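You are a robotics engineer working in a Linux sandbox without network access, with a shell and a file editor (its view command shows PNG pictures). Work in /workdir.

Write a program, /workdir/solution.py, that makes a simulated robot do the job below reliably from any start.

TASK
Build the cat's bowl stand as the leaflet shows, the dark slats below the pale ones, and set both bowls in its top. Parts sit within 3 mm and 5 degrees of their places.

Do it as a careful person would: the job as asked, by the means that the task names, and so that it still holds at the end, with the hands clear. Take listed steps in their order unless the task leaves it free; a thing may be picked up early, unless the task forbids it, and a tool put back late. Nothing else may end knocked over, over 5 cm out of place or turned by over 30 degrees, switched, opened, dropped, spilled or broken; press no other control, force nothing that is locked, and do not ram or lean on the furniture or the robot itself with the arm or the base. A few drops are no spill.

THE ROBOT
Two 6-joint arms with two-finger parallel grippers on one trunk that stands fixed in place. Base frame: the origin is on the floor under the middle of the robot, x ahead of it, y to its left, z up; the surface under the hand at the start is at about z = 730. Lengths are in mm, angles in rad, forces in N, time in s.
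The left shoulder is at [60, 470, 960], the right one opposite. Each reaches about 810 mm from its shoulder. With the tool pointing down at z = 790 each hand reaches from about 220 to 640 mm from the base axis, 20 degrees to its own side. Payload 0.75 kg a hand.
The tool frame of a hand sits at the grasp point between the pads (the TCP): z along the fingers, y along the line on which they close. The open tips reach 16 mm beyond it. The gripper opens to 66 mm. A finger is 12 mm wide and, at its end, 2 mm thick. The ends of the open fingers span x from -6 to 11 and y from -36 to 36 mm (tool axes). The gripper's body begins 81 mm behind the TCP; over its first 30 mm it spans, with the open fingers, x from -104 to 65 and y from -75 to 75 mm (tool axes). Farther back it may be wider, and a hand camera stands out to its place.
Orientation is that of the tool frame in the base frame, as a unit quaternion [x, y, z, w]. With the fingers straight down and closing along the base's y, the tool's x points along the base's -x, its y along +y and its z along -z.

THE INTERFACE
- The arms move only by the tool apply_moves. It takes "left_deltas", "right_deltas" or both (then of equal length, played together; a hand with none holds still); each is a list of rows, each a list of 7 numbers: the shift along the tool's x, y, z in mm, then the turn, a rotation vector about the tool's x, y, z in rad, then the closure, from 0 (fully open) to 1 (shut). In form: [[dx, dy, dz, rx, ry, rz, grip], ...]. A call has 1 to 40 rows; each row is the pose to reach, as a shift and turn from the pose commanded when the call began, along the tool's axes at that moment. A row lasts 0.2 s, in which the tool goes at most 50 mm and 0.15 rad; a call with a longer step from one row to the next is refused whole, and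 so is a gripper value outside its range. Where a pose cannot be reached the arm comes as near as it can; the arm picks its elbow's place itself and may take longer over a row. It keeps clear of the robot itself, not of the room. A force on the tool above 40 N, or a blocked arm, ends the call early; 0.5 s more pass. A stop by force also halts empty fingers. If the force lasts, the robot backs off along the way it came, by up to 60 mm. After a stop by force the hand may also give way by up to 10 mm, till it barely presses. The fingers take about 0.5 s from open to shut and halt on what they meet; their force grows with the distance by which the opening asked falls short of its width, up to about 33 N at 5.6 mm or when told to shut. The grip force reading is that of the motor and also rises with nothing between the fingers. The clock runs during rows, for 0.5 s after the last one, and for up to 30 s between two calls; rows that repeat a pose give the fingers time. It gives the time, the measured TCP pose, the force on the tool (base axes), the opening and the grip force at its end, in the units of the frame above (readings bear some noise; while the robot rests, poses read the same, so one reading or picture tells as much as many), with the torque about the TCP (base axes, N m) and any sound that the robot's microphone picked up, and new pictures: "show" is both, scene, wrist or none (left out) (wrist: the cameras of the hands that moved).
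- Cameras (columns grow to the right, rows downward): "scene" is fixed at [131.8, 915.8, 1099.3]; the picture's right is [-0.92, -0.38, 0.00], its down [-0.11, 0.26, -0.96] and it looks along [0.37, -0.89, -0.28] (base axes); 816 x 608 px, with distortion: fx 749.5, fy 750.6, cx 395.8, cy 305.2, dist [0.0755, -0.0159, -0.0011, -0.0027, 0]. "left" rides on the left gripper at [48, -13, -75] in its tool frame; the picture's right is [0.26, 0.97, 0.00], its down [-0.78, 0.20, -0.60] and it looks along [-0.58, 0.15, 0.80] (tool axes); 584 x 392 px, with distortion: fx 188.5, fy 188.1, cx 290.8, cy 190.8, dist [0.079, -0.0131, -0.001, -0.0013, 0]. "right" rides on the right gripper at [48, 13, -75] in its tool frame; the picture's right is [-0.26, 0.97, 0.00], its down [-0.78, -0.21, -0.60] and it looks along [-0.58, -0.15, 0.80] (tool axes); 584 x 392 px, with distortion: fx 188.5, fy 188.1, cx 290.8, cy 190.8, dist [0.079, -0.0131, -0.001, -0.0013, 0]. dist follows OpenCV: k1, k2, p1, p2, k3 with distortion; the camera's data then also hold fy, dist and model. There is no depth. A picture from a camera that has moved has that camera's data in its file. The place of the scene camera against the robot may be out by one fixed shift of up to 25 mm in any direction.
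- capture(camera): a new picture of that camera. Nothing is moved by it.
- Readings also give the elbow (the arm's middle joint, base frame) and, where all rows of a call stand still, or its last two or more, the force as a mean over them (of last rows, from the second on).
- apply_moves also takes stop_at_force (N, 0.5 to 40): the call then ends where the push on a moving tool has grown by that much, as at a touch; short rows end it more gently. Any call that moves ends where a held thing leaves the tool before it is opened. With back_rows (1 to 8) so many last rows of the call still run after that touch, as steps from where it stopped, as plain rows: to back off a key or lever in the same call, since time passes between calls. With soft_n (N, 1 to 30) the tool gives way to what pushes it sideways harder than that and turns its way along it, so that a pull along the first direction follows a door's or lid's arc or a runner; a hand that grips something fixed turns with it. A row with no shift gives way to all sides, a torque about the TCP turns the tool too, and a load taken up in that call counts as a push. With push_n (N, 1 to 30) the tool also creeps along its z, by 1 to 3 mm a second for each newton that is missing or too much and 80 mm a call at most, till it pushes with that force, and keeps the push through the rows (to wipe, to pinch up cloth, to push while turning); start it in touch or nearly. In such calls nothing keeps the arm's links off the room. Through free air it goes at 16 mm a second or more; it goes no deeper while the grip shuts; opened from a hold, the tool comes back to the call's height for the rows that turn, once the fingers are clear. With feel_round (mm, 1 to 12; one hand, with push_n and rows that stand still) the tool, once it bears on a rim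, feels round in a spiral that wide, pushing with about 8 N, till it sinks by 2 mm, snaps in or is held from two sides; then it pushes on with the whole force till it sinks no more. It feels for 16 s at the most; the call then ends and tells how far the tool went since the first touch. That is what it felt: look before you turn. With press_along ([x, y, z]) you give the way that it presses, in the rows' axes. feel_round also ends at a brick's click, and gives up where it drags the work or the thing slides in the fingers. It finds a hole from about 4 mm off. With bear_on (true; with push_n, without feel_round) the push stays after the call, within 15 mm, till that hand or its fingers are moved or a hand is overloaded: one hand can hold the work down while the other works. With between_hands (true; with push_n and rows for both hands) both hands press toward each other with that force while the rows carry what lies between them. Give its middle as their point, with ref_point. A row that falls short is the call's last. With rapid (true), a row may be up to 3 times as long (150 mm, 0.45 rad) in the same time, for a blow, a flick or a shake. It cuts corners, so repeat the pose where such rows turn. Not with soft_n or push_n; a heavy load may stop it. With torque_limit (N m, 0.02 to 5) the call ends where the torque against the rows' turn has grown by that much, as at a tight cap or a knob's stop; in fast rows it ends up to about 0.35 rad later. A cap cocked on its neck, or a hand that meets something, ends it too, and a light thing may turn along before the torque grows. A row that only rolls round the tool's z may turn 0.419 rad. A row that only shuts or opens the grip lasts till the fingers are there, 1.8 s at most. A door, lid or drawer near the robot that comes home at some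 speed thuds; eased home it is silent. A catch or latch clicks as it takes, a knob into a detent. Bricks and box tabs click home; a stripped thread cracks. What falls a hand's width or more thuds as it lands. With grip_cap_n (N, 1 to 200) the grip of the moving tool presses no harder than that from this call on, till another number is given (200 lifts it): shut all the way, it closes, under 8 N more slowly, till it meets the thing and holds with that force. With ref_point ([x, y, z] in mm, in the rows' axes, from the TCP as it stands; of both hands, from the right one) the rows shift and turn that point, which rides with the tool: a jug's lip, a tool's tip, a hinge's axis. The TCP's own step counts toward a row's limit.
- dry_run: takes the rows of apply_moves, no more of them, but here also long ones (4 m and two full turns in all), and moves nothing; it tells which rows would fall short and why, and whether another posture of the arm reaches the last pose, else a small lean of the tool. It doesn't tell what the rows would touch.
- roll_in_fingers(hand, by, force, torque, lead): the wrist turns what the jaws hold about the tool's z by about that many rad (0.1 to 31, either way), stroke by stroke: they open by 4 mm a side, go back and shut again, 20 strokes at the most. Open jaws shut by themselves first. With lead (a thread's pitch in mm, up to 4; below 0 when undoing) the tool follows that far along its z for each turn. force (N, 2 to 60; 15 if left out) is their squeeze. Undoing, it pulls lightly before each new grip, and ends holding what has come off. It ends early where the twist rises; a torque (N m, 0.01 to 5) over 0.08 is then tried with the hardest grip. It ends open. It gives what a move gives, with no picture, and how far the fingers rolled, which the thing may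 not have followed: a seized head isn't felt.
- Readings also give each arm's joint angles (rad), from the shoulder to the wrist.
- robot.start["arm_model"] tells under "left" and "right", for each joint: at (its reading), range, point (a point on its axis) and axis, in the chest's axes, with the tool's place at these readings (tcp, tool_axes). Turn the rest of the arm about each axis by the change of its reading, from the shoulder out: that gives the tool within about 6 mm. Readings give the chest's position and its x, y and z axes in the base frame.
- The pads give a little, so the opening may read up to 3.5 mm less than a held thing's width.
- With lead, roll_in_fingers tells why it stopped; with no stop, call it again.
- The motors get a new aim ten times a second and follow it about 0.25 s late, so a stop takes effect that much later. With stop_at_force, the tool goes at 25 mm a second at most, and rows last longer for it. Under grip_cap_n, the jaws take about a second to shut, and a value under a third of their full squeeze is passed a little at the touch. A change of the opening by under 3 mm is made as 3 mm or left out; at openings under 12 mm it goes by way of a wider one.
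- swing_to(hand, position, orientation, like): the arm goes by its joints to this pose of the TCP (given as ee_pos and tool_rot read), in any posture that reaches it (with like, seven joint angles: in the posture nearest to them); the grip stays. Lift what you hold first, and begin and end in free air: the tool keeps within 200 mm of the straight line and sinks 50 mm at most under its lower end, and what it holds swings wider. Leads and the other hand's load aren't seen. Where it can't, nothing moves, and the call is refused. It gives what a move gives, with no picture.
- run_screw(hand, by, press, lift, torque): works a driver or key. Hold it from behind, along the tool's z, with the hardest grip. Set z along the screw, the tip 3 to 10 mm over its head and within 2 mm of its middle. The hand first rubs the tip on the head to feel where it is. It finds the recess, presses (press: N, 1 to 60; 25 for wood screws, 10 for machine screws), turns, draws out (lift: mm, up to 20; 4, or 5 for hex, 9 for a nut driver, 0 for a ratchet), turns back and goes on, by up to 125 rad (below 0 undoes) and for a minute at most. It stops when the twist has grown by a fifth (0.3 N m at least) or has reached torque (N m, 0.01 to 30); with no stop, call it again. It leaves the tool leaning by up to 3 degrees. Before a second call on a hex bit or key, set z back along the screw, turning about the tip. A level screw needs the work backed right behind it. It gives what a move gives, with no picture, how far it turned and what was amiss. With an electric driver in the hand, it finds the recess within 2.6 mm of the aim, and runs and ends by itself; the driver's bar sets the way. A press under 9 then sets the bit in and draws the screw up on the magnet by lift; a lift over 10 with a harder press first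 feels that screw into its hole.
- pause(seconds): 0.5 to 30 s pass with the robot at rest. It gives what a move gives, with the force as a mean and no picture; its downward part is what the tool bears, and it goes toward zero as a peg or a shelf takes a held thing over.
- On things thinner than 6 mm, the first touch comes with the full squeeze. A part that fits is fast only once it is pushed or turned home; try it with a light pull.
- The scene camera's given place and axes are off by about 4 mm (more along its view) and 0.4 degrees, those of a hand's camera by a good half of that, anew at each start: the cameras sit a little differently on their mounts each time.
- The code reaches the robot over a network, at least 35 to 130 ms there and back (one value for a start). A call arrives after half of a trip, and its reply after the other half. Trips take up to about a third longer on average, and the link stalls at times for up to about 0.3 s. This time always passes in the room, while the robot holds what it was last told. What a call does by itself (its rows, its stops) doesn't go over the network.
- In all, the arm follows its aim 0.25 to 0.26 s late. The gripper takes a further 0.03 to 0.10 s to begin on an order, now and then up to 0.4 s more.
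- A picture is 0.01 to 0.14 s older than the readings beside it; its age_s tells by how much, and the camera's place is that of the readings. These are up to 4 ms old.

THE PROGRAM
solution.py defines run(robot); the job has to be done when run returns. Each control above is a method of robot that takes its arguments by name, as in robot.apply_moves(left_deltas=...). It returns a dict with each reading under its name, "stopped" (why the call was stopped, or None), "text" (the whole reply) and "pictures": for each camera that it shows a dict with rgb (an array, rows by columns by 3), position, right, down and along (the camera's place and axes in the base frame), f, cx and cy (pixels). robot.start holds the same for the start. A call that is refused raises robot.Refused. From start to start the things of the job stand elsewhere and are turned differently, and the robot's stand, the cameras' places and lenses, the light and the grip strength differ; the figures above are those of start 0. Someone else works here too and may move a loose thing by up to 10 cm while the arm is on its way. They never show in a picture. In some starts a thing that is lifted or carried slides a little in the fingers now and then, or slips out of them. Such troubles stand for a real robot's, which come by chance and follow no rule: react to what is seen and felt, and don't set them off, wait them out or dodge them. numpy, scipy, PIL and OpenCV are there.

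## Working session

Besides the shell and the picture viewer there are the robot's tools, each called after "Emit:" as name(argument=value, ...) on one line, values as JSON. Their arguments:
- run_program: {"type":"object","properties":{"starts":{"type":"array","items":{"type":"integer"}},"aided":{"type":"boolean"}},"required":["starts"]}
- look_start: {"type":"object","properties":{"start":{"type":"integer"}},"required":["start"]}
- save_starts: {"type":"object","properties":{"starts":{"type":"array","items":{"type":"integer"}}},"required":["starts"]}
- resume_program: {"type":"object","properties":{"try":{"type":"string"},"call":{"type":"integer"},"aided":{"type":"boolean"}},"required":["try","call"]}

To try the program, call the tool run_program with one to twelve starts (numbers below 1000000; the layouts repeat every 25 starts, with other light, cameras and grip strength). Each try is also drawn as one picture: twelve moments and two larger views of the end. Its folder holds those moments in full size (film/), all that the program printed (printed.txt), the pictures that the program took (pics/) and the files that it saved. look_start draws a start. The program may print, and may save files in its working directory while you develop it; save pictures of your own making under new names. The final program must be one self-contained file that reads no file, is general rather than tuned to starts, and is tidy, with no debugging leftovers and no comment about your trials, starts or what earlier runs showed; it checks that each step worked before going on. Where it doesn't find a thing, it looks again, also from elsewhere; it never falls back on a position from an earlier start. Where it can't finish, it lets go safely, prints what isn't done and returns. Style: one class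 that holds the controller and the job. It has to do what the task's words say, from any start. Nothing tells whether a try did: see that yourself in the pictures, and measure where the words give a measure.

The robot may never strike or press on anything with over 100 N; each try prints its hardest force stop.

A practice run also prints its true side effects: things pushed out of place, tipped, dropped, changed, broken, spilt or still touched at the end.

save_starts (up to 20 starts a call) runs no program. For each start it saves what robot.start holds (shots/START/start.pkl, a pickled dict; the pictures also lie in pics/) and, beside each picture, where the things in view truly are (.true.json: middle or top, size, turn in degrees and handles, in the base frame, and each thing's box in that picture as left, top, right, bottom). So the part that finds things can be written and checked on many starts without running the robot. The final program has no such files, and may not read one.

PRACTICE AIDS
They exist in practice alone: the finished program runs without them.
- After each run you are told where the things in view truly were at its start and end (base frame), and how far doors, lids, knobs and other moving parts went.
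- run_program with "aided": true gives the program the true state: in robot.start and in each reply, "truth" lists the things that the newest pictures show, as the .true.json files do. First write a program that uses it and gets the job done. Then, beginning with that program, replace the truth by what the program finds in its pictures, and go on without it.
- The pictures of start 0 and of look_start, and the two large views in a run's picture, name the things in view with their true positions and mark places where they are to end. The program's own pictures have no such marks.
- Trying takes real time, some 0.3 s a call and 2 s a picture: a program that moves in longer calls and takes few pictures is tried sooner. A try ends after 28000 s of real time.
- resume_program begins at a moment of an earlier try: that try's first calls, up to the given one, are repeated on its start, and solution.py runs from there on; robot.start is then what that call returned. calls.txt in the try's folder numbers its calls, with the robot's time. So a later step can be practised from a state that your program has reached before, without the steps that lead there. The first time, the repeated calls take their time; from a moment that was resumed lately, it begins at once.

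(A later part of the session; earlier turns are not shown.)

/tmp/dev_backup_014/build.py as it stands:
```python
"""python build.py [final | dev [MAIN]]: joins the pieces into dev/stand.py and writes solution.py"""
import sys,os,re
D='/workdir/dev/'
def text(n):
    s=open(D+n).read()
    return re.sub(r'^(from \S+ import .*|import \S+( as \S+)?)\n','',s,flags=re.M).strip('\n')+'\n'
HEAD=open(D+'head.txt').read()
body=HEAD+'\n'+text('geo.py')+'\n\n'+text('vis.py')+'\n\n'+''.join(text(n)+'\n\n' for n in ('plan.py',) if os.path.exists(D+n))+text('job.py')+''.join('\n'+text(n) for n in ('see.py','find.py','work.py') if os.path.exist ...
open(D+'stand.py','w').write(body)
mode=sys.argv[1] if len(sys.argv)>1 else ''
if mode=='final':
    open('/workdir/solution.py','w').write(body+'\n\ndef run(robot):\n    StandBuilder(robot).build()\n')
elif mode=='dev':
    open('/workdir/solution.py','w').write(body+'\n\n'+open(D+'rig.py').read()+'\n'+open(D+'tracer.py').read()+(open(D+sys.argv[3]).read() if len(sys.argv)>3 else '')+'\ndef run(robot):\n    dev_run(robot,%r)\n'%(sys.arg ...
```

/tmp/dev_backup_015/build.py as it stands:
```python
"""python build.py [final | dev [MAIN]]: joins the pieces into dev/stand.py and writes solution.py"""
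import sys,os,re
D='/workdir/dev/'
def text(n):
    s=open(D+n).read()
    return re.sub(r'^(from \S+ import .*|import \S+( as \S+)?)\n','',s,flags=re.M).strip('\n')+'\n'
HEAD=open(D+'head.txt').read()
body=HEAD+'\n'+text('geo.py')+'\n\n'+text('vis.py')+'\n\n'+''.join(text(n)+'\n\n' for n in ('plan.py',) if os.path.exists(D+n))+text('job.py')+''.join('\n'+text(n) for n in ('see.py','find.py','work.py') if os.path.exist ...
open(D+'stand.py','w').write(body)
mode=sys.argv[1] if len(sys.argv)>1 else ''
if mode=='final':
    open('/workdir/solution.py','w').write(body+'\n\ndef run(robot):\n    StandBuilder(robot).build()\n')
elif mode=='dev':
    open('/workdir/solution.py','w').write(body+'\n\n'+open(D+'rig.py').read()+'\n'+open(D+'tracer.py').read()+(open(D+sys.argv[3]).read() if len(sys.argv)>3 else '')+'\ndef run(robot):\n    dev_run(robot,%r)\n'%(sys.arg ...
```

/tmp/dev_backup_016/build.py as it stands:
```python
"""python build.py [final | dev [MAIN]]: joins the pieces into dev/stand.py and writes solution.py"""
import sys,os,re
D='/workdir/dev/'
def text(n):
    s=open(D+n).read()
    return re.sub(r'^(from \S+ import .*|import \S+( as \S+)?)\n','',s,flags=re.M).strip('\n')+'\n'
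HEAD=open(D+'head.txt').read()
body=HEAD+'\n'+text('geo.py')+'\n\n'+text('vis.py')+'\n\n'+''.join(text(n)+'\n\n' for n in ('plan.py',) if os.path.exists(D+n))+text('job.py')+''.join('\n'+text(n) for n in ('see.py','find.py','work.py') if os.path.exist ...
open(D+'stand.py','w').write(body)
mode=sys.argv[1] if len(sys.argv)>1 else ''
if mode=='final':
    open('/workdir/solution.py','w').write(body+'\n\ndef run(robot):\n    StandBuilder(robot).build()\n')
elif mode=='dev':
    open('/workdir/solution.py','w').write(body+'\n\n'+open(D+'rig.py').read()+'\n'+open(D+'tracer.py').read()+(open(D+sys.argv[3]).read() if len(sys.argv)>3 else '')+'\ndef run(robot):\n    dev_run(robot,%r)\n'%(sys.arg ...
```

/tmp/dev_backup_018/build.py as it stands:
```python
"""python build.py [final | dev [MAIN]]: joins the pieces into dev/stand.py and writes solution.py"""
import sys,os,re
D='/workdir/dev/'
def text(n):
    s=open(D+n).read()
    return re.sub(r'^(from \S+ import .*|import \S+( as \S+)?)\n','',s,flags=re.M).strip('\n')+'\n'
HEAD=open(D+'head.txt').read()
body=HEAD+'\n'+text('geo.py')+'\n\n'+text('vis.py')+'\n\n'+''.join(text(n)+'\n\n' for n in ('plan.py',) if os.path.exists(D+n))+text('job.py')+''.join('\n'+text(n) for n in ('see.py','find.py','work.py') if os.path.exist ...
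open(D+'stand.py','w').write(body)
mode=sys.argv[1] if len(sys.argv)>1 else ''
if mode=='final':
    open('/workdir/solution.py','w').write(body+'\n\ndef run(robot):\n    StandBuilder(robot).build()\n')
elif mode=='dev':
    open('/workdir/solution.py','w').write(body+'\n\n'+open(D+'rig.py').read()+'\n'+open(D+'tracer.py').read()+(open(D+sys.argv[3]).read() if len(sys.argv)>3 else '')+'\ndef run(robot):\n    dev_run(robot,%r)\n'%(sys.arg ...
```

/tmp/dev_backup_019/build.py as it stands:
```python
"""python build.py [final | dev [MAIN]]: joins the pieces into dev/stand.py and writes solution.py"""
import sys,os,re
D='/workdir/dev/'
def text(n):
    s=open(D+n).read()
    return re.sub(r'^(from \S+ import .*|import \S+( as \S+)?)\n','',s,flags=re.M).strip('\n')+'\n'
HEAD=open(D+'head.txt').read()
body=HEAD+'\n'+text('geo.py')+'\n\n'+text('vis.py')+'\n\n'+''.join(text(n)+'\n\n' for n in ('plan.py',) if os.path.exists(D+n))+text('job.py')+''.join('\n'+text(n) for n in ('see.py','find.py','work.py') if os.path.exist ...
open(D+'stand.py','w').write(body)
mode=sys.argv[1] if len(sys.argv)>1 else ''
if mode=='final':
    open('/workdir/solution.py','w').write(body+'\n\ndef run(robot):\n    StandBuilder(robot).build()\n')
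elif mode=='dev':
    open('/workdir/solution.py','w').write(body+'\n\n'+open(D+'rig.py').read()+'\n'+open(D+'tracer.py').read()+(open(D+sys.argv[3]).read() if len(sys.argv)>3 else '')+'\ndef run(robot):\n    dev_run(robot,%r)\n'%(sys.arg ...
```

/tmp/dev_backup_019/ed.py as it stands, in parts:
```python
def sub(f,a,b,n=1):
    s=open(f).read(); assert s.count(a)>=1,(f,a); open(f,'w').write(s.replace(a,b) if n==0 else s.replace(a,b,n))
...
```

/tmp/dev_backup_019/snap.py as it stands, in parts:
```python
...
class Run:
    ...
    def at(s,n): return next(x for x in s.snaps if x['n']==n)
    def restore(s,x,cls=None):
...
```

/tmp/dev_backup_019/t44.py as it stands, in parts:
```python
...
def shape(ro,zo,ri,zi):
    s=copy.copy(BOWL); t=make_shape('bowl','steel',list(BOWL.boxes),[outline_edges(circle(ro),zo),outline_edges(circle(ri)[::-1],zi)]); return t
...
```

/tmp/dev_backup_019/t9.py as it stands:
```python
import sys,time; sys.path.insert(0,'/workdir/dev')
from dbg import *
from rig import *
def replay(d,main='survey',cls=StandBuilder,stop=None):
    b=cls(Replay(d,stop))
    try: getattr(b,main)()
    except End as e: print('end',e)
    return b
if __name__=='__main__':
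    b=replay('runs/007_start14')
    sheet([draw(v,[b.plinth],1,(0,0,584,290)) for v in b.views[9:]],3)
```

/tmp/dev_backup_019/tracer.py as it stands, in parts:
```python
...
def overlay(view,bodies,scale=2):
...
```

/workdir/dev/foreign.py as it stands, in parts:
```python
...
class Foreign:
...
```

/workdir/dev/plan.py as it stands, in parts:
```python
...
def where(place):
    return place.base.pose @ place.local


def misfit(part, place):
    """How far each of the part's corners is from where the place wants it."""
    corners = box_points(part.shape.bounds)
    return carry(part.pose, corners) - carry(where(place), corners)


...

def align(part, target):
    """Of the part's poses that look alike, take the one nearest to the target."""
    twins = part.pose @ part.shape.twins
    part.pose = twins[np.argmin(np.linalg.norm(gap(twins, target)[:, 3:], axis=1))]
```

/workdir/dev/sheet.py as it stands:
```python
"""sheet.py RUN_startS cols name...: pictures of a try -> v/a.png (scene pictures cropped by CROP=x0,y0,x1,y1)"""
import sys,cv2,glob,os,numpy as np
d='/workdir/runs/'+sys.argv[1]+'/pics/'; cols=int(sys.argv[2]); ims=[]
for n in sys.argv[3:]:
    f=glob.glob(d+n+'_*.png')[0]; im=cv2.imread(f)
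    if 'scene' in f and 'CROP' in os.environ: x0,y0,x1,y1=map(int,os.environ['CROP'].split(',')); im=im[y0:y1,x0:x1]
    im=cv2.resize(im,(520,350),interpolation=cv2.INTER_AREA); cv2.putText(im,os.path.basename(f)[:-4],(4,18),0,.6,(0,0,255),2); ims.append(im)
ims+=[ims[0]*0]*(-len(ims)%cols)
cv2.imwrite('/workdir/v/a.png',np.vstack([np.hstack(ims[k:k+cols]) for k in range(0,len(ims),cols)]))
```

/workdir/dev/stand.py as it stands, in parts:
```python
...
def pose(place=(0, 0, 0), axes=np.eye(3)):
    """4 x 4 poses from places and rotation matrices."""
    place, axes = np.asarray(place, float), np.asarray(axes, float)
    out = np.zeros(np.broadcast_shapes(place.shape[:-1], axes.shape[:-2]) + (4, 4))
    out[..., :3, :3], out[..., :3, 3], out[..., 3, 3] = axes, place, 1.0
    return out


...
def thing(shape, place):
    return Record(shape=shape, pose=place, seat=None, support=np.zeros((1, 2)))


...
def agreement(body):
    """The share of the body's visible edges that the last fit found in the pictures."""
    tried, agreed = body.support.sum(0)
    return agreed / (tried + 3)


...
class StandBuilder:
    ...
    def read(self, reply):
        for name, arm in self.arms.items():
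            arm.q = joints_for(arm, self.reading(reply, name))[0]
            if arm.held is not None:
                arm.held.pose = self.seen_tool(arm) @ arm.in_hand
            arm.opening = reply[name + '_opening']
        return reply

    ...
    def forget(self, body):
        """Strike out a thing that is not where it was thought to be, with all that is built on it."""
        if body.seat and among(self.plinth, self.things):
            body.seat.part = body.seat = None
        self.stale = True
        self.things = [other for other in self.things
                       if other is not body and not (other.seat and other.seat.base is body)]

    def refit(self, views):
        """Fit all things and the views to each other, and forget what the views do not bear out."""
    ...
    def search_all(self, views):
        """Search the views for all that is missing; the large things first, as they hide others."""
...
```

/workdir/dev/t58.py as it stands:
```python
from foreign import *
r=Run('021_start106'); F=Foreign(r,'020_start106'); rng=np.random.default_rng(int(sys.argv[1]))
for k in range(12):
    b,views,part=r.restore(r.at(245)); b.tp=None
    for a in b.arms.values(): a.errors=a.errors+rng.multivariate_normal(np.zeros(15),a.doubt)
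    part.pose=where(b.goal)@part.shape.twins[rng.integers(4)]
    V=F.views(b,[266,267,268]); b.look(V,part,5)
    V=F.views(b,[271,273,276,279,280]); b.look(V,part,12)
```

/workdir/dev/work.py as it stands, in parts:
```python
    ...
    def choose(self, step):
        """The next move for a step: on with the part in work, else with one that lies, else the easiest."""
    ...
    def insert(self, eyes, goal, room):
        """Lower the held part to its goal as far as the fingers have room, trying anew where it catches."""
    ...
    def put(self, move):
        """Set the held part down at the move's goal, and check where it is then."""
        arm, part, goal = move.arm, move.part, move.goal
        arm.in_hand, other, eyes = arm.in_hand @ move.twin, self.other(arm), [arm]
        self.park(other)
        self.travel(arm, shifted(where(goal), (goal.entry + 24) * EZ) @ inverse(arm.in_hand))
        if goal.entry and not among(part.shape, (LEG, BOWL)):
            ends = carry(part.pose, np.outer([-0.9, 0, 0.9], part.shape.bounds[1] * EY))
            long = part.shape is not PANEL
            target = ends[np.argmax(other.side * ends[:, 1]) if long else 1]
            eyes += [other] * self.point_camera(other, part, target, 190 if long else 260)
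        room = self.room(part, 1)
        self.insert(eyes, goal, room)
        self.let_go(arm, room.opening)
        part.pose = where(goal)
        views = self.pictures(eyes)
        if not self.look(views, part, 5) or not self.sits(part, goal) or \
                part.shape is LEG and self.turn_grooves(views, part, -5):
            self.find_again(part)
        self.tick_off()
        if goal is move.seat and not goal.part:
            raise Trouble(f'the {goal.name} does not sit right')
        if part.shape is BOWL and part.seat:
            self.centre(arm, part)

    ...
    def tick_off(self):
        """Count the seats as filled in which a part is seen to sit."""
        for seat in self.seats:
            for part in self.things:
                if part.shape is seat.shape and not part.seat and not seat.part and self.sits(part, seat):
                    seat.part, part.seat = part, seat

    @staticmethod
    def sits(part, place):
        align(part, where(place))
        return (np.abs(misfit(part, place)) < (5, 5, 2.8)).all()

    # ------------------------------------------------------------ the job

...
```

```bash
cd /workdir/dev && cat job.py; cat head.txt
```

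```text
WIDEST = 66.0
BOARD = 742.0  # the job's board lies on the bench
PLINTH_HEIGHT = BOARD + 23
PALE_WOOD = np.array([245, 230, 203])
# What each hand looks at first: x and y from the plinth (y to its own side), heading, distance.
SCAN = [(0, 50, -15, 360), (0, 110, -70, 270), (-120, 90, -10, 270), (-200, 120, 0, 270), (-160, 300, 0, 270),
        (-50, 280, 0, 270), (60, 280, 0, 280), (-50, 400, 60, 280), (-70, 200, -90, 280),
        (-240, 260, -90, 290), (-160, 380, -90, 290)]
SHORTEST_SPAN, LONGEST_SPAN = 270.0, 596.0  # from shoulder to wrist
STRETCH = 3.0  # how much of its reserve in reach a hand may use for a part that it already holds
SLACK = 13.0  # how much wider than a part the fingers open to pass it
NUDGE = 1.8  # from how far off the middle of its hole a bowl is nudged back
RUN_UP = 15.0  # how far behind a slab the fingers come down to push it
MEETING = np.array([390.0, 0.0, 930.0])  # where one hand passes a part to the other
STOPOVER = 5.0  # what it costs, beside awkward poses, to set a part down on its way
TURNING = [0, 1, 3, 4, 5, 6]  # the robot lists seven joints, of which these turn
# How far the errors of an arm's readings may go: joint zeros (rad), the shoulder's place (mm),
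# and the camera's place on the hand (mm, rad).
ARM_ERRORS = np.array([0.015, 0.008, 0.01] + [0.04] * 3 + [12.0] * 3 + [0.4, 0.4, 0.7] + [0.004] * 3)


class Trouble(Exception):
    """A step did not work as it should."""


class StandBuilder:
    """Builds the cat's bowl stand: sees, plans and moves."""

    def __init__(self, robot):
        self.robot = robot
        self.arms = {name: self.make_arm(name, side) for name, side in (('left', 1), ('right', -1))}
        self.read(robot.start)
        self.scene_pose = camera_pose(robot.start['pictures']['scene'])
        self.plinth, self.rack = thing(PLINTH, pose()), thing(RACK, pose())
        self.steps = seats_on(self.plinth)
        self.seats = [seat for step in self.steps for seat in step]
        self.site = self.ground = self.last = self.dropped_at = None
        self.things, self.rounds, self.replans, self.stale = [], 0, 0, False
        self.balance = {name: np.ones(3, np.float32) for name in ('scene', *self.arms)}

    # ------------------------------------------------------------ the arms and their errors

    def make_arm(self, name, side):
        start = self.robot.start
        model = start['arm_model'][name]
        points = np.array(model['point'])
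        arm = Record(name=name, side=side, shoulder=points[1] + start['chest position'],
                     upper=np.linalg.norm(points[3] - points[1]), fore=np.linalg.norm(points[5] - points[3]),
                     tool=np.linalg.norm(model['tcp'] - points[5]),
                     errors=np.zeros(len(ARM_ERRORS)), doubt=np.diag(ARM_ERRORS ** 2),
                     trim=np.zeros((2, 6)), command=None, in_step=False, grip=0.0, held=None,
                     bias=np.eye(4), lens=None, shunned=np.zeros((0, 4, 4)))
        arm.mount = inverse(self.reading(start, name)) @ camera_pose(start['pictures'][name])
        q = joints_for(arm, self.reading(start, name))[0]
        axes = jacobian(arm, q)[3:].T
        arm.signs = np.sign(np.sum(axes * np.array(model['axis'])[TURNING], 1))
        arm.zeros = q - arm.signs * np.array(model['at'])[TURNING]
        arm.limits = np.sort(arm.signs * np.array(model['range'])[TURNING].T + arm.zeros, 0) + \
            np.outer([1, -1], [0.1, 0.04, 0.1, 1.2, 0.1, 0.15])
        return arm

    @staticmethod
    def reading(reply, name):
        return pose(reply[name + '_ee_pos'], Rotation.from_quat(reply[name + '_tool_rot']).as_matrix())

    def read(self, reply):
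        for name, arm in self.arms.items():
            arm.q = joints_for(arm, self.reading(reply, name))[0]
            if arm.held is not None:
                arm.held.pose = self.seen_tool(arm) @ arm.in_hand
            arm.opening = reply[name + '_opening']
        return reply

    @staticmethod
    def true_tool(arm, q=None, errors=None):
        """Where the tool truly is at these motor angles."""
        q, errors = arm.q if q is None else q, arm.errors if errors is None else errors
        return shifted(tool_pose(arm, q + errors[..., :6]), errors[..., 6:9])

    def seen_tool(self, arm):
        """Where the tool is, given the last picture from about here."""
        return inverse(arm.bias) @ self.true_tool(arm)

    @staticmethod
    def true_mount(arm, errors=None):
        return nudge(np.eye(4), (arm.errors if errors is None else errors)[..., 9:]) @ arm.mount

    @staticmethod
    def motor_angles(arm, tool):
        """The motor angles that truly bring the tool to these poses, and the wrist's span."""
        q, span = joints_for(arm, shifted(tool, -arm.errors[6:9]), least_bend=0.25)
        return q - arm.errors[:6], span

    def reachable(self, arm, tool, stretch=0.0):
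        """Whether the hand gets to these poses with some reserve, which stretch (mm) uses up."""
        q, span = self.motor_angles(arm, tool)
        within = (q > arm.limits[0] - stretch / 200) & (q < arm.limits[1] + stretch / 200)
        within = within.all(-1) & (span > SHORTEST_SPAN - 10 * stretch) & (span < LONGEST_SPAN + stretch)
        return within & (np.abs(q[..., 4] - 1.125) < 0.825 + stretch / 50)

    def links(self, arm, q=None):
        """The arm's links, as things that hide and hinder."""
        q = arm.q if q is None else q
        frames, tool = shifted(link_poses(arm, q + arm.errors[:6]), arm.errors[6:9]), self.true_tool(arm, q)
        return [thing(PALM, tool), thing(finger_shape(arm.opening), tool), thing(LINK, frames[2]),
                thing(LINK, frames[1]), thing(COLUMN, frames[0])]

    def expect(self, views):
        """Put one hand's views where the arm's known errors place them; returns that belief."""
        arm, slopes = views[0].arm, []
        probes = arm.errors + 0.01 * np.diag(ARM_ERRORS)
        for view in views:
            view.pose, view.mount = self.true_tool(arm, view.q), self.true_mount(arm)
            moved = self.true_tool(arm, view.q, probes) @ self.true_mount(arm, probes) @ inverse(view.mount)
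            slopes.append(gap(moved, view.pose).T / (0.01 * ARM_ERRORS))
        slope = np.vstack(slopes)
        known = belief(views, slope @ arm.doubt @ slope.T + np.kron(np.eye(len(views)), spread(0.45, 0.12)))
        known.slope = slope
        return known

    def learn(self, known):
        """Update an arm's errors from where its pictures turned out to be taken; the rest is its bias there."""
        arm, last = known.items[0].arm, known.items[-1]
        gain = arm.doubt @ known.slope.T @ np.linalg.inv(known.doubt)
        arm.errors = arm.errors + gain @ gap(np.array([view.pose for view in known.items]), known.poses).ravel()
        arm.doubt = arm.doubt - gain @ (known.doubt - known.left) @ gain.T + np.diag((0.01 * ARM_ERRORS) ** 2)
        arm.bias = self.true_tool(arm, last.q) @ inverse(last.pose)

    # ------------------------------------------------------------ moving

    @staticmethod
    def lag(arm, q):
        """How far the joints rest from their command after moving up and after moving down."""
        reach = arm.upper * np.sin(q[1]) + arm.fore * np.sin(q[1] + q[2])
        levers = -jacobian(arm, q)[2]
        sag = np.array([0, 0.052 * reach - 5.2, 6.5, 0.055 * levers[3], 0.02 * levers[4], 0])
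        sag[1:3] += np.array([0.02, 0.04]) * (levers[1] - reach)
        friction = np.array([2.4, 0.03 * reach, 7.0, 3.5, 3.7, 2.8])
        return np.array([sag - friction, sag + friction]) / 1000 + arm.trim

    def send(self, arm, commands):
        """Command these joint angles, one row each."""
        poses = []
        for tool in tool_pose(arm, np.array(commands)):
            last = poses[-1] if poses else arm.command
            step = gap(tool, last)
            pieces = int(max(np.linalg.norm(step[:3]) / 48, np.linalg.norm(step[3:]) / 0.14)) + 1
            poses += [nudge(last, step * (k + 1) / pieces) for k in range(pieces)]
        for first in range(0, len(poses), 40):
            steps = inverse(arm.command) @ np.array(poses[first:first + 40])
            rows = np.column_stack([steps[:, :3, 3], turn_of(steps), np.full(len(steps), arm.grip)])
            reply = self.read(self.robot.apply_moves(**{arm.name + '_deltas': rows.tolist()}))
            arm.command = poses[first + len(rows) - 1]
            if reply['stopped'] or 'out of reach' in reply['text']:
                arm.command, arm.in_step = tool_pose(arm, arm.q - self.lag(arm, arm.q).mean(0)), False
                raise Trouble(f'the {arm.name} hand was stopped: {reply["stopped"] or "out of reach"}')

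    def follow(self, arm, path, free=True):
        """Take the joints through these angles, leading each by its sag and friction; in free air, learn those."""
        command, last = joints_for(arm, arm.command)[0], arm.q
        up, down = self.lag(arm, last)
        slack = np.clip((last - command - up) / np.maximum(down - up, 1e-3), 0, 1)
        commands, still = [], np.ones(6, bool)
        for q in path:
            slack = np.clip(slack - (q - last) / 0.001, 0, 1)
            still &= np.abs(q - arm.q) < 2e-4
            up, down = self.lag(arm, q)
            commands.append(np.where(still, command, q - up - slack * (down - up)))
            last = q
        self.send(arm, commands)
        if free:
            miss = np.clip(arm.q - last, -0.012, 0.012) * ~still
            arm.trim += 0.45 * miss * np.array([(slack == 0) + 0.5 * (slack == 1), (slack == 1) + 0.5 * (slack == 0)])

    def relax(self, arm):
        """Stop pushing, without moving."""
        self.send(arm, [arm.q - self.lag(arm, arm.q).mean(0)])

    def line(self, arm, goal, pace, start=None):
        """Joint angles along the straight way to a tool pose, at about pace mm a row."""
        start = self.true_tool(arm) if start is None else start
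        step = gap(goal, start)
        rows = int(max(np.linalg.norm(step[:3]), 200 * np.linalg.norm(step[3:])) / pace) + 2
        share = np.sin(np.linspace(0, np.pi / 2, rows + 1)) ** 2
        path = np.unwrap(self.motor_angles(arm, nudge(start, np.outer(share, step)))[0], axis=0)
        return np.clip(path, arm.limits[0] - 0.05, arm.limits[1] + 0.05)

    def lower(self, arm, goal, way=EZ, free=True):
        """Line up with the goal at once, then go straight in, against the way."""
        over = shifted(goal, 0.9 * (gap(self.true_tool(arm), goal)[:3] @ way) * way)
        self.follow(arm, np.vstack([self.line(arm, over, 12)[1:], self.line(arm, goal, 7, over)[1:]]), free)

    def withdraw(self, arm, shift):
        self.follow(arm, self.line(arm, shifted(self.true_tool(arm), shift), 12)[1:], free=False)

    def swing(self, arm, q):
        """Go to these joint angles, in free air; this also makes the commanded pose known."""
        command = tool_pose(arm, q - self.lag(arm, q).mean(0))
        self.read(self.robot.swing_to(hand=arm.name, position=command[:3, 3].tolist(),
                                      orientation=Rotation.from_matrix(command[:3, :3]).as_quat().tolist(),
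                                      like=np.insert((q - arm.zeros) * arm.signs, 2, 0).tolist()))
        arm.command, arm.in_step = command, True

    def arc(self, arm, start, goal):
        """Joint angles of a smooth move by the joints."""
        tools = tool_pose(arm, np.linspace(start, goal, 12))
        steps = gap(tools[1:], tools[:-1])
        rows = int((np.linalg.norm(steps.reshape(-1, 2, 3), axis=2) / (28, 0.09)).max(1).sum()) + 2
        share = np.linspace(0, 1, rows + 1)[1:]
        return start + np.outer(share - 0.6 * np.sin(2 * np.pi * share) / (2 * np.pi), goal - start)

    def set_grip(self, arm, opening):
        arm.grip = float(np.clip(1 - opening / WIDEST, 0, 1))
        self.send(arm, [joints_for(arm, arm.command)[0]])

    def other(self, arm):
        return next(other for other in self.arms.values() if other is not arm)

    def heights(self, arm, margin):
        """The relief that this arm has to keep clear of; a parked hand is high above its ways."""
        hands = [] if self.parked(self.other(arm)) else self.links(self.other(arm))[:2]
        return relief([item for item in self.things if item is not arm.held] + hands, self.ground, margin)

    @staticmethod
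    def bulk(arm):
        """Points on the hand and on what it holds."""
        held = [] if arm.held is None else [carry(arm.in_hand, arm.held.shape.points)]
        return np.vstack([hand_points(arm.opening)] + held)

    def travel(self, arm, goal):
        """Go straight up till clear of all that may stand about, across by the joints, and straight down."""
        heights, bulk, arm.bias = np.maximum(self.heights(arm, 12), BOARD + 85), self.bulk(arm), np.eye(4)
        ends = np.array([self.true_tool(arm), goal])
        lifts = np.clip(18 - headroom(heights, ends, bulk), 0, 160)
        for extra in range(0, 200, 25):
            up, down = (self.line(arm, shifted(end, (lift + extra) * EZ), 16, end) for end, lift in zip(ends, lifts))
            across = self.arc(arm, up[-1], down[-1])
            if headroom(heights, self.true_tool(arm, across), bulk).min() > 12:
                break
        else:
            raise Trouble(f'there is no clear way for the {arm.name} hand')
        if not arm.in_step:
            self.follow(arm, up, free=False)
            self.swing(arm, up[-1])
            up = up[-1:]
        self.follow(arm, np.vstack([up[1:], across, down[-2::-1]]))

    @staticmethod
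    def home(arm):
        return tool_at(arm.shoulder + (270, -70 * arm.side, 40))

    def parked(self, arm):
        return np.linalg.norm(gap(self.true_tool(arm), self.home(arm))[:3]) < 40

    def park(self, arm):
        if not self.parked(arm):
            self.travel(arm, self.home(arm))

    def park_both(self):
        for arm in self.arms.values():
            self.park(arm)

"""Builds the cat's bowl stand with two arms."""
from contextlib import suppress
from itertools import product
from types import SimpleNamespace as Record

import cv2
import numpy as np
from scipy.linalg import block_diag
from scipy.ndimage import label, maximum_filter, uniform_filter
from scipy.spatial import cKDTree
from scipy.spatial.transform import Rotation
```

```bash
cd /workdir/dev && cat > /tmp/e5.py <<'EOF'
import sys; sys.path.insert(0,'/workdir/dev')
from ed import *
s=open('plan.py').read()
i=s.index('def align(part, target):')
s=s[:i]+'''def sits(part, place):
    """Whether the part is in the place, in any of its poses that look alike."""
    return any((np.abs(misfit(thing(part.shape, twin), place)) < (5, 5, 2.8)).all()
               for twin in part.pose @ part.shape.twins)
'''
open('plan.py','w').write(s)
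sub('work.py','''    @staticmethod
    def sits(part, place):
        align(part, where(place))
        return (np.abs(misfit(part, place)) < (5, 5, 2.8)).all()

''','')
sub('work.py','not self.sits(part, goal)','not sits(part, goal)')
sub('work.py','self.sits(part, seat)','sits(part, seat)')
EOF
python /tmp/e5.py; grep -n "sits\|align" tracer.py rig.py drop.py snap.py t14.py t9.py; cat tracer.py | sed -n 1,116p
```

```text
import time, traceback, os
np.set_printoptions(precision=2,suppress=True,linewidth=200)
LOGF=[None]
def say(*a):
    s=' '.join(str(x) for x in a)
    if LOGF[0] is None: print(s)
    else: LOGF[0].write(s+'\n'); LOGF[0].flush()
def g6(g): return '[%.1f %.1f %.1f|%.1f %.1f %.1f]'%(*g[:3],*np.degrees(g[3:]))
def tl(T): return 'h%d/l%d'%(np.degrees(np.arctan2(-T[0,1],T[1,1])),np.degrees(np.arctan2(-T[2,0],-T[2,2])))
def overlay(view,bodies,scale=2):
    im=np.clip(view.rgb,0,255).astype(np.uint8)[...,::-1].copy()
    im[view.free<0.5]=im[view.free<0.5]//4*3+np.array([40,0,0],np.uint8)
    im=cv2.resize(im,None,fx=scale,fy=scale,interpolation=cv2.INTER_CUBIC)
    for b in bodies:
        f=edge_points(view,b,bodies,spacing=4)
        if not len(f.at): continue
        f=find_steps(view,b,f,2); ok=((np.abs(f.offset)<0.7)*f.strength).max(1)>0
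        for p,n,o in zip(f.at,f.across,ok):
            t=n[::-1]*(1,-1)*1.1; a=((p-t+.5)*scale-.5)*16; c=((p+t+.5)*scale-.5)*16
            cv2.line(im,tuple(int(x) for x in a),tuple(int(x) for x in c),(0,200,0) if o else (255,0,255),1,cv2.LINE_AA,4)
    return im
class Dev(StandBuilder):
    goal=None; out='.'; save=True
    def p(s,*a): say('#%d'%s.robot.n,*a)
    def travel(s,arm,goal):
        r=super().travel(arm,goal); g=gap(s.true_tool(arm),goal)
        if np.abs(g[:3]).max()>8: s.p('travel',arm.name,goal[:3,3].round(),'MISS',g6(g))
        return r
    def lower(s,arm,goal,way=EZ,free=True):
        super().lower(arm,goal,way,free); g=gap(s.true_tool(arm),goal)
        h=misfit(arm.held,s.goal)[:,2] if arm.held and s.goal else None
        s.p('  down' if not free else '  low',g6(g),'F%.0f'%s.robot.last[arm.name+'_wrist_force'][2],'' if h is None else 'h %.1f..%.1f'%(h.min(),h.max()))
    def set_grip(s,arm,o):
        super().set_grip(arm,o)
        if o==0: s.p('  shut %.1f'%arm.opening)
    def report(s,tag,views,part,g,pl):
        t='  %s %s %.2f n=%s %s'%(tag,''.join(v.arm.name[0] if v.arm else 's' for v in views),agreement(part),part.support[:,0].round().astype(int),g6(g))
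        if s.goal is not None: t+=' goal '+g6(gap(part.pose,where(s.goal)))
        a=views[0].arm; bias=np.linalg.norm((s.seen_tool(a)-s.true_tool(a))[:3,3]) if a else 0
        if bias>1: t+=' bias %.1f'%bias
        if np.abs(gap(s.plinth.pose,pl)[:3]).max()>.7: t+=' PLINTH '+g6(gap(s.plinth.pose,pl))
        for b in s.things:
            if b is not part and hasattr(b,'support') and b.support[:,0].sum()>50 and agreement(b)<.4: t+=' ?%s%s %.2f/%d'%(b.shape.name,b.pose[:2,3].round().astype(int),agreement(b),b.support[:,0].sum())
        s.p(t+s.err(views,part)); s.dump(views)
    def dump(s,views):
        if not s.save: return
        os.makedirs(s.out+'/ov',exist_ok=True)
        for v in views: cv2.imwrite(s.out+'/ov/%03d%s.jpg'%(v.n,v.arm.name[0] if v.arm else 's'),overlay(v,s.things),[cv2.IMWRITE_JPEG_QUALITY,85])
    def picture(s,name):
        v=super().picture(name); v.n=s.robot.n; v.arms={n:(a.q,a.opening) for n,a in s.arms.items()}; v.truth=s.robot.last.get('truth') or []
        for t in v.truth:
            if 'plinth' in t['name']: s.tp=t
        return v
    tp=None
    def err(s,views,part):
        key={'leg':'leg','dark slat':'dark','pale slat':'pale','end panel':'panel','top':'top','bowl':'bowl'}.get(part.shape.name)
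        T=[t for v in views for t in v.truth if key and key in t['name']]
        if not T or not s.tp: return ''
        c=carry(part.pose,np.array([[0,0,-18*(part.shape is BOWL)]]))[0]-s.plinth.pose[:3,3]
        R=spin(EZ,rad((s.tp['yaw']+180)%180-90)-turn_of(s.plinth.pose)[2])[:3,:3]
        d=min((R@c+np.array(s.tp['centre'])+[0,0,1.5]-t['centre'] for t in T),key=np.linalg.norm)
        return ' ERR%s'%d.round(1) if np.abs(d).max()>2.4 else ''
    def second_guess(s,views,part,doubt,elsewhere=()):
        m,T=merit(part),part.pose; r=super().second_guess(views,part,doubt,elsewhere)
        if r: s.p('  GUESS merit was %.1f'%m,g6(gap(part.pose,T)))
        return r
    def turn_grooves(s,views,leg,lead=0.0):
        r=super().turn_grooves(views,leg,lead)
        if r and lead: s.p('  GROOVES turned')
        return r
    snapf=None
    def snap(s,kind,views,part,arg=None):
        if s.snapf is None: s.snapf=open(s.out+'/snaps.pkl','wb')
        ix=lambda b: next((k for k,o in enumerate(s.things) if o is b),None)
        pickle.dump(dict(kind=kind,n=s.robot.n,arg=arg,part=ix(part),views=[(v.n,v.arm.name if v.arm else 'scene',v.arms) for v in views],
            things=[(b.shape.name,b.pose,b.seat.name if b.seat else None) for b in s.things],site=s.site,scene_pose=s.scene_pose,balance=dict(s.balance),
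            goal=s.goal and (s.goal.name,s.goal.base.shape.name,s.goal.local,s.goal.entry),
            arms={n:dict({k:copy.copy(v) for k,v in vars(a).items() if k not in('held','lens')},held=ix(a.held)) for n,a in s.arms.items()}),s.snapf); s.snapf.flush()
    def look(s,views,part,distance):
        s.snap('look',views,part,distance)
        T,pl=part.pose,s.plinth.pose; r=super().look(views,part,distance); s.report('look',views,part,gap(part.pose,T),pl); return r
    def watch(s,views):
        s.snap('watch',views,views[0].arm.held); a=views[0].arm; T,pl=a.in_hand.copy(),s.plinth.pose; r=super().watch(views); s.report('watch',views,a.held,gap(a.in_hand,T),pl); return r
    def forget(s,b):
        s.p('FORGET',b.shape.name,b.pose[:3,3].round(),'%.2f'%agreement(b) if hasattr(b,'support') else ''); super().forget(b)
    def search_all(s,views):
        s.snap('search',views,s.plinth)
        old=list(s.things); super().search_all(views)
        s.p('FOUND',' '.join('%s%s:%.2f'%(b.shape.name,b.pose[:3,3].round().astype(int).tolist(),agreement(b)) for b in s.things if not among(b,old)) if s.rounds else len(s.things),'MISSING',[(a.name,n) for a,n in s.missing()])
        if s.rounds or s.missing(): s.dump(views)
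    def approach(s,move):
        part=move.part; s.goal=None; s.p('PICK',part.shape.name,part.pose[:3,3].round(),move.arm.name,carry(move.grasp,PINCH[None])[0].round(),tl(part.pose@move.twin@move.grasp),'cost %.1f open %d'%(move.cost,move.room.opening),'for',move.goal.name if hasattr(move,'goal') else 'passing' if move.slid is None else 'SLIDING '+g6(gap(move.slid,part.pose)))
        return super().approach(move)
    def pass_on(s,move):
        s.p('PASS',move.part.shape.name,'to',move.arm.name,carry(move.grasp,PINCH[None])[0].round(),tl(move.grasp),'cost %.1f'%move.cost); return super().pass_on(move)
    def sweep_across(s,arm,goal):
        a=arm.aim; super().sweep_across(arm,goal); s.p('  sweep',g6(gap(arm.aim,a)),g6(gap(s.true_tool(arm),arm.aim)),'F%.0f'%s.robot.last[arm.name+'_wrist_force'][2])
    def off_centre(s,arm,bowl):
        o=super().off_centre(arm,bowl); T=s.robot.last.get('truth') or []; tr=''
        if s.tp:
            R=spin(EZ,-rad((s.tp['yaw']+180)%180-90))[:2,:2]
            tr=min((R@(np.array(t['centre'])-s.tp['centre'])[:2]-bowl.seat.local[:2,3] for t in T if 'cat bowl' in t['name']),key=np.linalg.norm,default='')
        s.p('  OFF',arm.name,(-o[:2]).round(1),'truth',tr,'%.2f'%agreement(bowl),tl(s.true_tool(arm))); return o
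    def set_down(s,arm):
        s.p('SETDOWN',arm.held.shape.name); return super().set_down(arm)
    def put(s,move):
        s.goal=move.goal; s.p('PUT',move.goal.name,where(move.goal)[:3,3].round(),tl(where(move.goal)@inverse(move.arm.in_hand@move.twin)))
        try: return super().put(move)
        finally: s.goal=None
def dev_run(robot,main):
    LOGF[0]=open('trace.txt','w'); t=time.time()
    b=Dev(Logged(robot)); import builtins
    globals()['print']=lambda *a: b.p('TROUBLE',*a[1:]) if a[0]=='Trying anew, as' else builtins.print(*a)
    try: getattr(b,main)()
    except Exception: say(traceback.format_exc()); print(traceback.format_exc()[-300:])
    say('real %.0f s'%(time.time()-t),'cpu %.0f'%time.process_time(),'undone',[x.name for x in b.seats if not x.part])
```

```bash
cd /workdir/dev && export OMP_NUM_THREADS=1 OPENBLAS_NUM_THREADS=1 && python build.py && ls ../runs/020_start106/pics | grep png | awk -F'[_.]' '$1>=280 && $1<=440 {printf "%s%s ", $1, substr($2,1,1)}'; echo; sed -n '280,330p' ../runs/020_start106/calls.txt | cut -c1-110; (python t58.py 1 > /tmp/a1.txt 2>&1 & python t58.py 2 > /tmp/a2.txt 2>&1; wait); cat /tmp/a1.txt /tmp/a2.txt | cut -c1-170
```

```text
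280s 283l 284s 286l 287s 289l 290s 292l 293s 299l 302l 303r 304s 320l 322l 325r 327r 328s 331l 333l 335l 337l 339l 341l 343l 346l 348l 350l 352l 355r 357r 359r 362r 364r 366r 368r 370r 372r 374r 378l 380l 382l 384l 386l 388l 390l 392l 394l 396l 399l 402r 404r 406r 408r 410r 412r 414r 416r 419r 422l 424l 426l 428l 431l 433l 435l 437l 439l 
280 504.0 s capture
281 506.3 s apply_moves
282 510.9 s apply_moves
283 515.0 s apply_moves
284 516.6 s apply_moves
285 518.0 s apply_moves
286 519.6 s apply_moves
287 520.9 s apply_moves
288 522.3 s apply_moves
289 523.7 s apply_moves
290 524.6 s apply_moves
291 525.4 s apply_moves
292 527.2 s apply_moves
293 528.1 s apply_moves
294 534.2 s apply_moves
295 534.3 s capture
296 536.7 s apply_moves
297 536.8 s capture
298 540.2 s apply_moves
299 545.4 s apply_moves
300 545.5 s capture
301 547.9 s apply_moves
302 547.9 s capture
303 548.0 s capture
304 554.1 s apply_moves
305 558.3 s apply_moves
306 558.4 s capture
307 562.1 s apply_moves
308 562.2 s capture
309 566.2 s apply_moves
310 566.3 s capture
311 568.5 s apply_moves
312 568.5 s capture
313 571.5 s apply_moves
314 571.6 s capture
315 574.0 s apply_moves
316 574.0 s capture
317 576.4 s apply_moves
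318 576.5 s capture
319 580.5 s apply_moves
320 580.5 s capture
321 588.1 s apply_moves
322 588.2 s capture
323 591.2 s apply_moves
324 591.2 s capture
325 594.0 s apply_moves
326 594.1 s capture
327 598.1 s apply_moves
328 602.7 s apply_moves
329 602.8 s capture
330 606.8 s apply_moves
#268   look rls 0.84 n=[78 80 35] [0.1 -0.0 -0.3|-0.1 0.3 -0.1] goal [-0.2 -0.1 -0.3|179.9 1.0 -0.3]
#280   look llrrs 0.96 n=[ 99  35 131   0  36] [0.2 0.2 -0.2|0.0 -0.4 0.1] goal [-0.0 0.2 -0.5|179.9 1.2 0.4]
#268   look rls 0.83 n=[77 78 34] [0.2 -0.0 -0.3|-0.1 0.2 -0.1] goal [-0.2 -0.0 -0.3|-0.1 0.2 -0.2]
#280   look llrrs 0.96 n=[ 96  34 131   0  35] [0.4 0.4 -0.3|0.1 -0.3 0.1] goal [0.1 0.5 -0.6|-0.0 -0.1 -0.0]
#268   look rls 0.84 n=[79 81 35] [0.1 -0.0 -0.3|-0.1 0.3 -0.1] goal [-0.2 -0.2 -0.3|1.1 -179.7 -0.1]
#280   GUESS merit was 105.5 [0.3 1.3 -0.1|0.4 -0.7 0.5]
#280   look llrrs 0.95 n=[123  49 121   0  38] [0.4 1.2 -0.3|0.3 -0.4 0.5] goal [0.1 1.1 -0.6|-1.9 179.9 0.6]
#268   look rls 0.83 n=[77 77 34] [0.1 -0.0 -0.3|-0.1 0.2 -0.2] goal [-0.2 -0.1 -0.3|179.9 1.0 -0.2]
#280   GUESS merit was 135.5 [-0.0 -0.9 0.0|-179.8 -1.5 -0.7]
#280   look llrrs 0.94 n=[95 36 92  0 26] [0.6 -0.3 -0.6|-179.7 -1.4 0.7] goal [0.3 -0.2 -0.9|0.2 0.4 0.2]
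#268   look rls 0.84 n=[78 80 35] [0.1 -0.0 -0.3|-0.1 0.2 -0.2] goal [-0.2 -0.1 -0.3|1.0 -179.8 -0.1]
#280   look llrrs 0.96 n=[ 88  30 128   0  34] [0.0 -0.1 0.0|-0.1 -0.4 0.0] goal [-0.3 -0.0 -0.2|-1.1 179.8 -0.0]
#268   look rls 0.83 n=[77 79 34] [0.2 -0.0 -0.3|-0.1 0.3 -0.1] goal [-0.2 -0.1 -0.3|0.3 -0.1 179.8]
#280   look llrrs 0.96 n=[ 98  34 131   0  35] [0.4 0.4 -0.3|0.1 -0.4 0.1] goal [0.1 0.4 -0.6|-0.4 -0.2 179.9]
#268   look rls 0.83 n=[78 77 34] [0.1 -0.0 -0.3|-0.1 0.2 -0.2] goal [-0.2 -0.3 -0.3|0.1 -0.1 179.8]
#280   look llrrs 0.95 n=[ 86  30 110   0  31] [-0.1 -0.1 -0.0|-0.1 -0.4 0.1] goal [-0.3 -0.2 -0.3|-0.6 0.0 179.9]
#268   look rls 0.83 n=[78 78 34] [0.1 -0.0 -0.3|-0.1 0.2 -0.2] goal [-0.2 -0.1 -0.3|-0.1 0.2 -0.2]
#280   look llrrs 0.95 n=[ 92  32 131   0  35] [0.2 0.2 -0.2|0.0 -0.4 0.1] goal [-0.1 0.2 -0.5|-0.1 -0.2 -0.1]
#268   look rls 0.84 n=[79 81 35] [0.2 -0.0 -0.3|-0.1 0.2 -0.2] goal [-0.2 -0.2 -0.3|-0.1 0.2 -0.2]
#280   look llrrs 0.96 n=[ 98  34 131   0  35] [0.1 -0.1 -0.1|-0.0 -0.4 0.0] goal [-0.2 -0.1 -0.3|-0.2 -0.2 -0.1]
#268   look rls 0.84 n=[78 82 35] [0.1 -0.0 -0.3|-0.1 0.2 -0.1] goal [-0.2 -0.1 -0.3|-0.1 0.2 -0.2]
#280   look llrrs 0.96 n=[ 98  34 131   0  35] [0.3 0.3 -0.3|0.0 -0.3 0.1] goal [0.0 0.4 -0.5|-0.1 -0.1 -0.1]
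#268   look rls 0.84 n=[78 80 35] [0.2 -0.0 -0.3|-0.1 0.1 -0.2] goal [-0.2 -0.1 -0.2|-0.1 0.1 -0.2]
#280   look llrrs 0.94 n=[85 30 91  0 24] [-0.4 -0.4 0.2|-0.1 0.1 -0.1] goal [-0.8 -0.4 -0.0|-0.2 0.2 -0.3]
#268   look rls 0.84 n=[80 82 36] [0.1 -0.0 -0.2|-0.1 0.2 -0.1] goal [-0.2 -0.2 -0.2|1.1 -179.8 -0.1]
#280   GUESS merit was 106.5 [0.6 0.8 -0.4|-0.7 179.8 -0.4]
#280   look llrrs 0.95 n=[ 85  32 103   0  28] [-0.2 -0.1 0.1|-0.8 179.6 -0.3] goal [-0.5 -0.2 -0.1|-0.3 -0.3 -0.2]
#268   look rls 0.84 n=[78 80 35] [0.2 -0.0 -0.3|-0.1 0.2 -0.2] goal [-0.2 -0.0 -0.3|0.1 -0.1 179.8]
#280   look llrrs 0.96 n=[ 98  35 131   0  36] [0.3 0.2 -0.2|0.0 -0.3 0.1] goal [-0.0 0.3 -0.5|-0.4 -0.1 179.9]
#268   look rls 0.84 n=[79 83 36] [0.2 -0.1 -0.2|-0.1 0.2 -0.1] goal [-0.2 -0.1 -0.2|-0.1 0.2 -0.2]
#280   GUESS merit was 105.7 [0.4 -0.3 -0.1|0.2 -0.6 0.3]
#280   look llrrs 0.96 n=[123  50 132   0  42] [-0.0 -0.7 0.0|0.1 -0.5 0.2] goal [-0.4 -0.7 -0.2|-0.0 -0.3 0.0]
#268   look rls 0.83 n=[78 80 35] [0.1 -0.0 -0.3|-0.1 0.3 -0.2] goal [-0.2 -0.1 -0.3|-0.1 0.3 -0.2]
#280   GUESS merit was 136.5 [-0.2 -1.0 0.1|0.2 -0.1 0.2]
#280   look llrrs 0.96 n=[122  50 127   0  40] [0.0 -0.9 -0.0|0.1 -0.6 0.3] goal [-0.3 -0.9 -0.3|0.0 -0.3 0.2]
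#268   look rls 0.84 n=[79 83 36] [0.2 -0.0 -0.2|-0.1 0.2 -0.1] goal [-0.2 -0.1 -0.2|-0.1 0.2 -0.2]
#280   GUESS merit was 140.1 [-0.1 -0.8 0.1|0.1 -0.0 0.2]
#280   look llrrs 0.94 n=[86 30 92  0 23] [-0.3 -0.9 0.1|0.1 -0.2 0.2] goal [-0.6 -0.9 -0.1|-0.0 -0.0 0.0]
#268   look rls 0.84 n=[78 81 35] [0.2 -0.0 -0.2|-0.1 0.2 -0.1] goal [-0.2 -0.1 -0.2|1.1 -179.8 -0.1]
#280   look llrrs 0.96 n=[100  36 131   0  36] [0.2 0.2 -0.1|-0.0 -0.3 0.1] goal [-0.1 0.2 -0.4|-1.2 179.8 0.1]
#268   look rls 0.83 n=[76 77 34] [0.2 -0.0 -0.3|-0.1 0.1 -0.2] goal [-0.2 -0.1 -0.3|179.9 0.9 -0.0]
#280   GUESS merit was 105.8 [1.9 0.7 -1.3|-179.4 -1.7 0.8]
#280   look llrrs 0.94 n=[86 30 90  0 24] [1.5 0.5 -1.1|-179.5 -1.8 1.0] goal [1.1 0.5 -1.4|0.3 0.6 0.5]
#268   look rls 0.82 n=[75 73 32] [0.2 -0.0 -0.3|-0.1 0.3 -0.2] goal [-0.1 -0.1 -0.3|-0.1 0.3 -0.2]
#280   look llrrs 0.96 n=[ 95  33 131   0  35] [0.3 0.3 -0.2|0.0 -0.4 0.1] goal [0.0 0.3 -0.5|-0.1 -0.1 -0.1]
#268   look rls 0.83 n=[76 76 33] [0.1 -0.0 -0.3|-0.1 0.2 -0.2] goal [-0.2 -0.0 -0.3|0.2 -0.1 179.8]
#280   GUESS merit was 140.2 [-0.4 -2.0 0.3|1.0 0.4 -179.7]
#280   look llrrs 0.96 n=[123  51 114   0  35] [-0.1 -1.7 0.0|0.4 0.3 -179.6] goal [-0.3 -1.5 -0.3|0.1 -0.4 0.3]
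#268   look rls 0.84 n=[79 81 35] [0.2 -0.0 -0.3|-0.1 0.3 -0.1] goal [-0.2 -0.2 -0.3|179.9 1.1 -0.3]
#280   look llrrs 0.95 n=[ 98  35 131   0  36] [0.1 -0.0 -0.1|-0.0 -0.5 0.0] goal [-0.1 -0.1 -0.4|179.9 1.2 0.4]
#268   look rls 0.84 n=[78 81 34] [0.2 -0.1 -0.3|-0.1 0.1 -0.1] goal [-0.2 -0.1 -0.3|-0.1 0.1 -0.2]
#280   GUESS merit was 136.3 [-0.1 -1.0 0.1|0.1 -0.1 0.2]
#280   look llrrs 0.96 n=[122  50 132   0  41] [0.0 -0.8 -0.1|0.1 -0.4 0.3] goal [-0.3 -0.8 -0.3|0.0 -0.3 0.1]
#268   look rls 0.83 n=[77 77 34] [0.2 -0.0 -0.3|-0.1 0.3 -0.1] goal [-0.2 -0.2 -0.3|0.3 -0.1 179.8]
#280   look llrrs 0.96 n=[ 90  31 131   0  34] [0.3 0.3 -0.2|0.0 -0.4 0.1] goal [0.1 0.2 -0.5|-0.5 -0.2 179.9]
#268   look rls 0.84 n=[80 83 36] [0.2 -0.0 -0.3|-0.1 0.3 -0.1] goal [-0.2 -0.1 -0.3|0.2 -0.1 179.8]
#280   look llrrs 0.96 n=[ 96  34 131   0  35] [0.3 0.2 -0.1|0.0 -0.4 0.1] goal [-0.1 0.2 -0.4|-0.4 -0.1 179.9]
```

```bash
cd /workdir/dev && export OMP_NUM_THREADS=1 OPENBLAS_NUM_THREADS=1 && python sheet.py 020_start106 3 293 302 303 320 325 328 331 335 357 && cat > t59.py <<'EOF'
from foreign import *
r=Run('021_start106'); F=Foreign(r,'020_start106')
b,views,part=r.restore(r.at(245)); b.tp=None
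print([(t.shape.name,t.pose[:3,3].round().tolist(),t.seat.name if t.seat else None) for t in b.things])
b.forget(b.plinth); b.forget(part); b.rounds=1
for ns in ([331,333,335,337,339,341,343,346,348,350,352,355,357,359,362,364,366,368,370,372,374],[378,380,382,384,386,388,390,392,394,396,399,402,404,406,408,410,412,414,416,419]):
    V=F.views(b,ns); b.refit(V); b.search_all(V); b.tick_off()
    print([(t.shape.name,t.pose[:3,3].round().tolist(),t.seat.name if t.seat else None,round(agreement(t),2)) for t in b.things])
    step=next(s for s in b.steps if not all(x.part for x in s))
    try: m=b.choose(step); print(m.arm.name,m.cost,m.goal.name)
    except Trouble as e: print(e)
    cv2.imwrite('/workdir/v/b.png',np.vstack([np.hstack([overlay(v,b.things,1) for v in V[k:k+3]]) for k in (0,11)]))
    break
EOF
time python t59.py
```

```text
[('plinth', [552.0, 83.0, 755.0], None), ('rack', [402.0, 82.0, 750.0], None), ('top', [510.0, 381.0, 768.0], None), ('leg', [493.0, -58.0, 797.0], 'near right leg'), ('leg', [611.0, 223.0, 797.0], 'far left leg'), ('leg', [491.0, 222.0, 797.0], 'near left leg'), ('leg', [613.0, -57.0, 797.0], 'far right leg'), ('dark slat', [612.0, 83.0, 781.0], 'far dark slat'), ('dark slat', [492.0, 82.0, 781.0], None), ('pale slat', [509.0, -152.0, 758.0], None), ('pale slat', [509.0, -220.0, 758.0], None), ('end panel', [564.0, 502.0, 775.0], None), ('end panel', [424.0, 501.0, 774.0], None), ('bowl', [584.0, -302.0, 782.0], None), ('bowl', [435.0, -303.0, 781.0], None)]
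#245 FORGET plinth [552.  83. 755.] 0.00
#245 FORGET dark slat [492.  82. 781.] 0.00
#374 FOUND leg[460, -46, 797]:0.83 leg[466, 233, 797]:0.83 leg[586, 231, 797]:0.81 leg[581, -49, 797]:0.80 dark slat[584, 90, 781]:0.90 MISSING [('plinth', 1), ('dark slat', 1)]
[('rack', [403.0, 82.0, 750.0], None, np.float64(0.85)), ('top', [510.0, 381.0, 768.0], None, np.float64(0.98)), ('pale slat', [509.0, -152.0, 758.0], None, np.float64(0.87)), ('pale slat', [510.0, -220.0, 758.0], None, np.float64(0.85)), ('end panel', [564.0, 502.0, 774.0], None, np.float64(0.83)), ('end panel', [424.0, 500.0, 774.0], None, np.float64(0.81)), ('bowl', [584.0, -302.0, 782.0], None, np.float64(0.95)), ('bowl', [435.0, -302.0, 782.0], None, np.float64(0.93)), ('leg', [460.0, -46.0, 797.0], None, np.float64(0.83)), ('leg', [466.0, 233.0, 797.0], None, np.float64(0.83)), ('leg', [586.0, 231.0, 797.0], None, np.float64(0.81)), ('leg', [581.0, -49.0, 797.0], None, np.float64(0.8)), ('dark slat', [584.0, 90.0, 781.0], None, np.float64(0.9))]
#374 FORGET dark slat [584.  90. 781.] 0.90
no dark slat is found within reach
real	0m27.834s
user	0m27.611s
sys	0m0.507s
```

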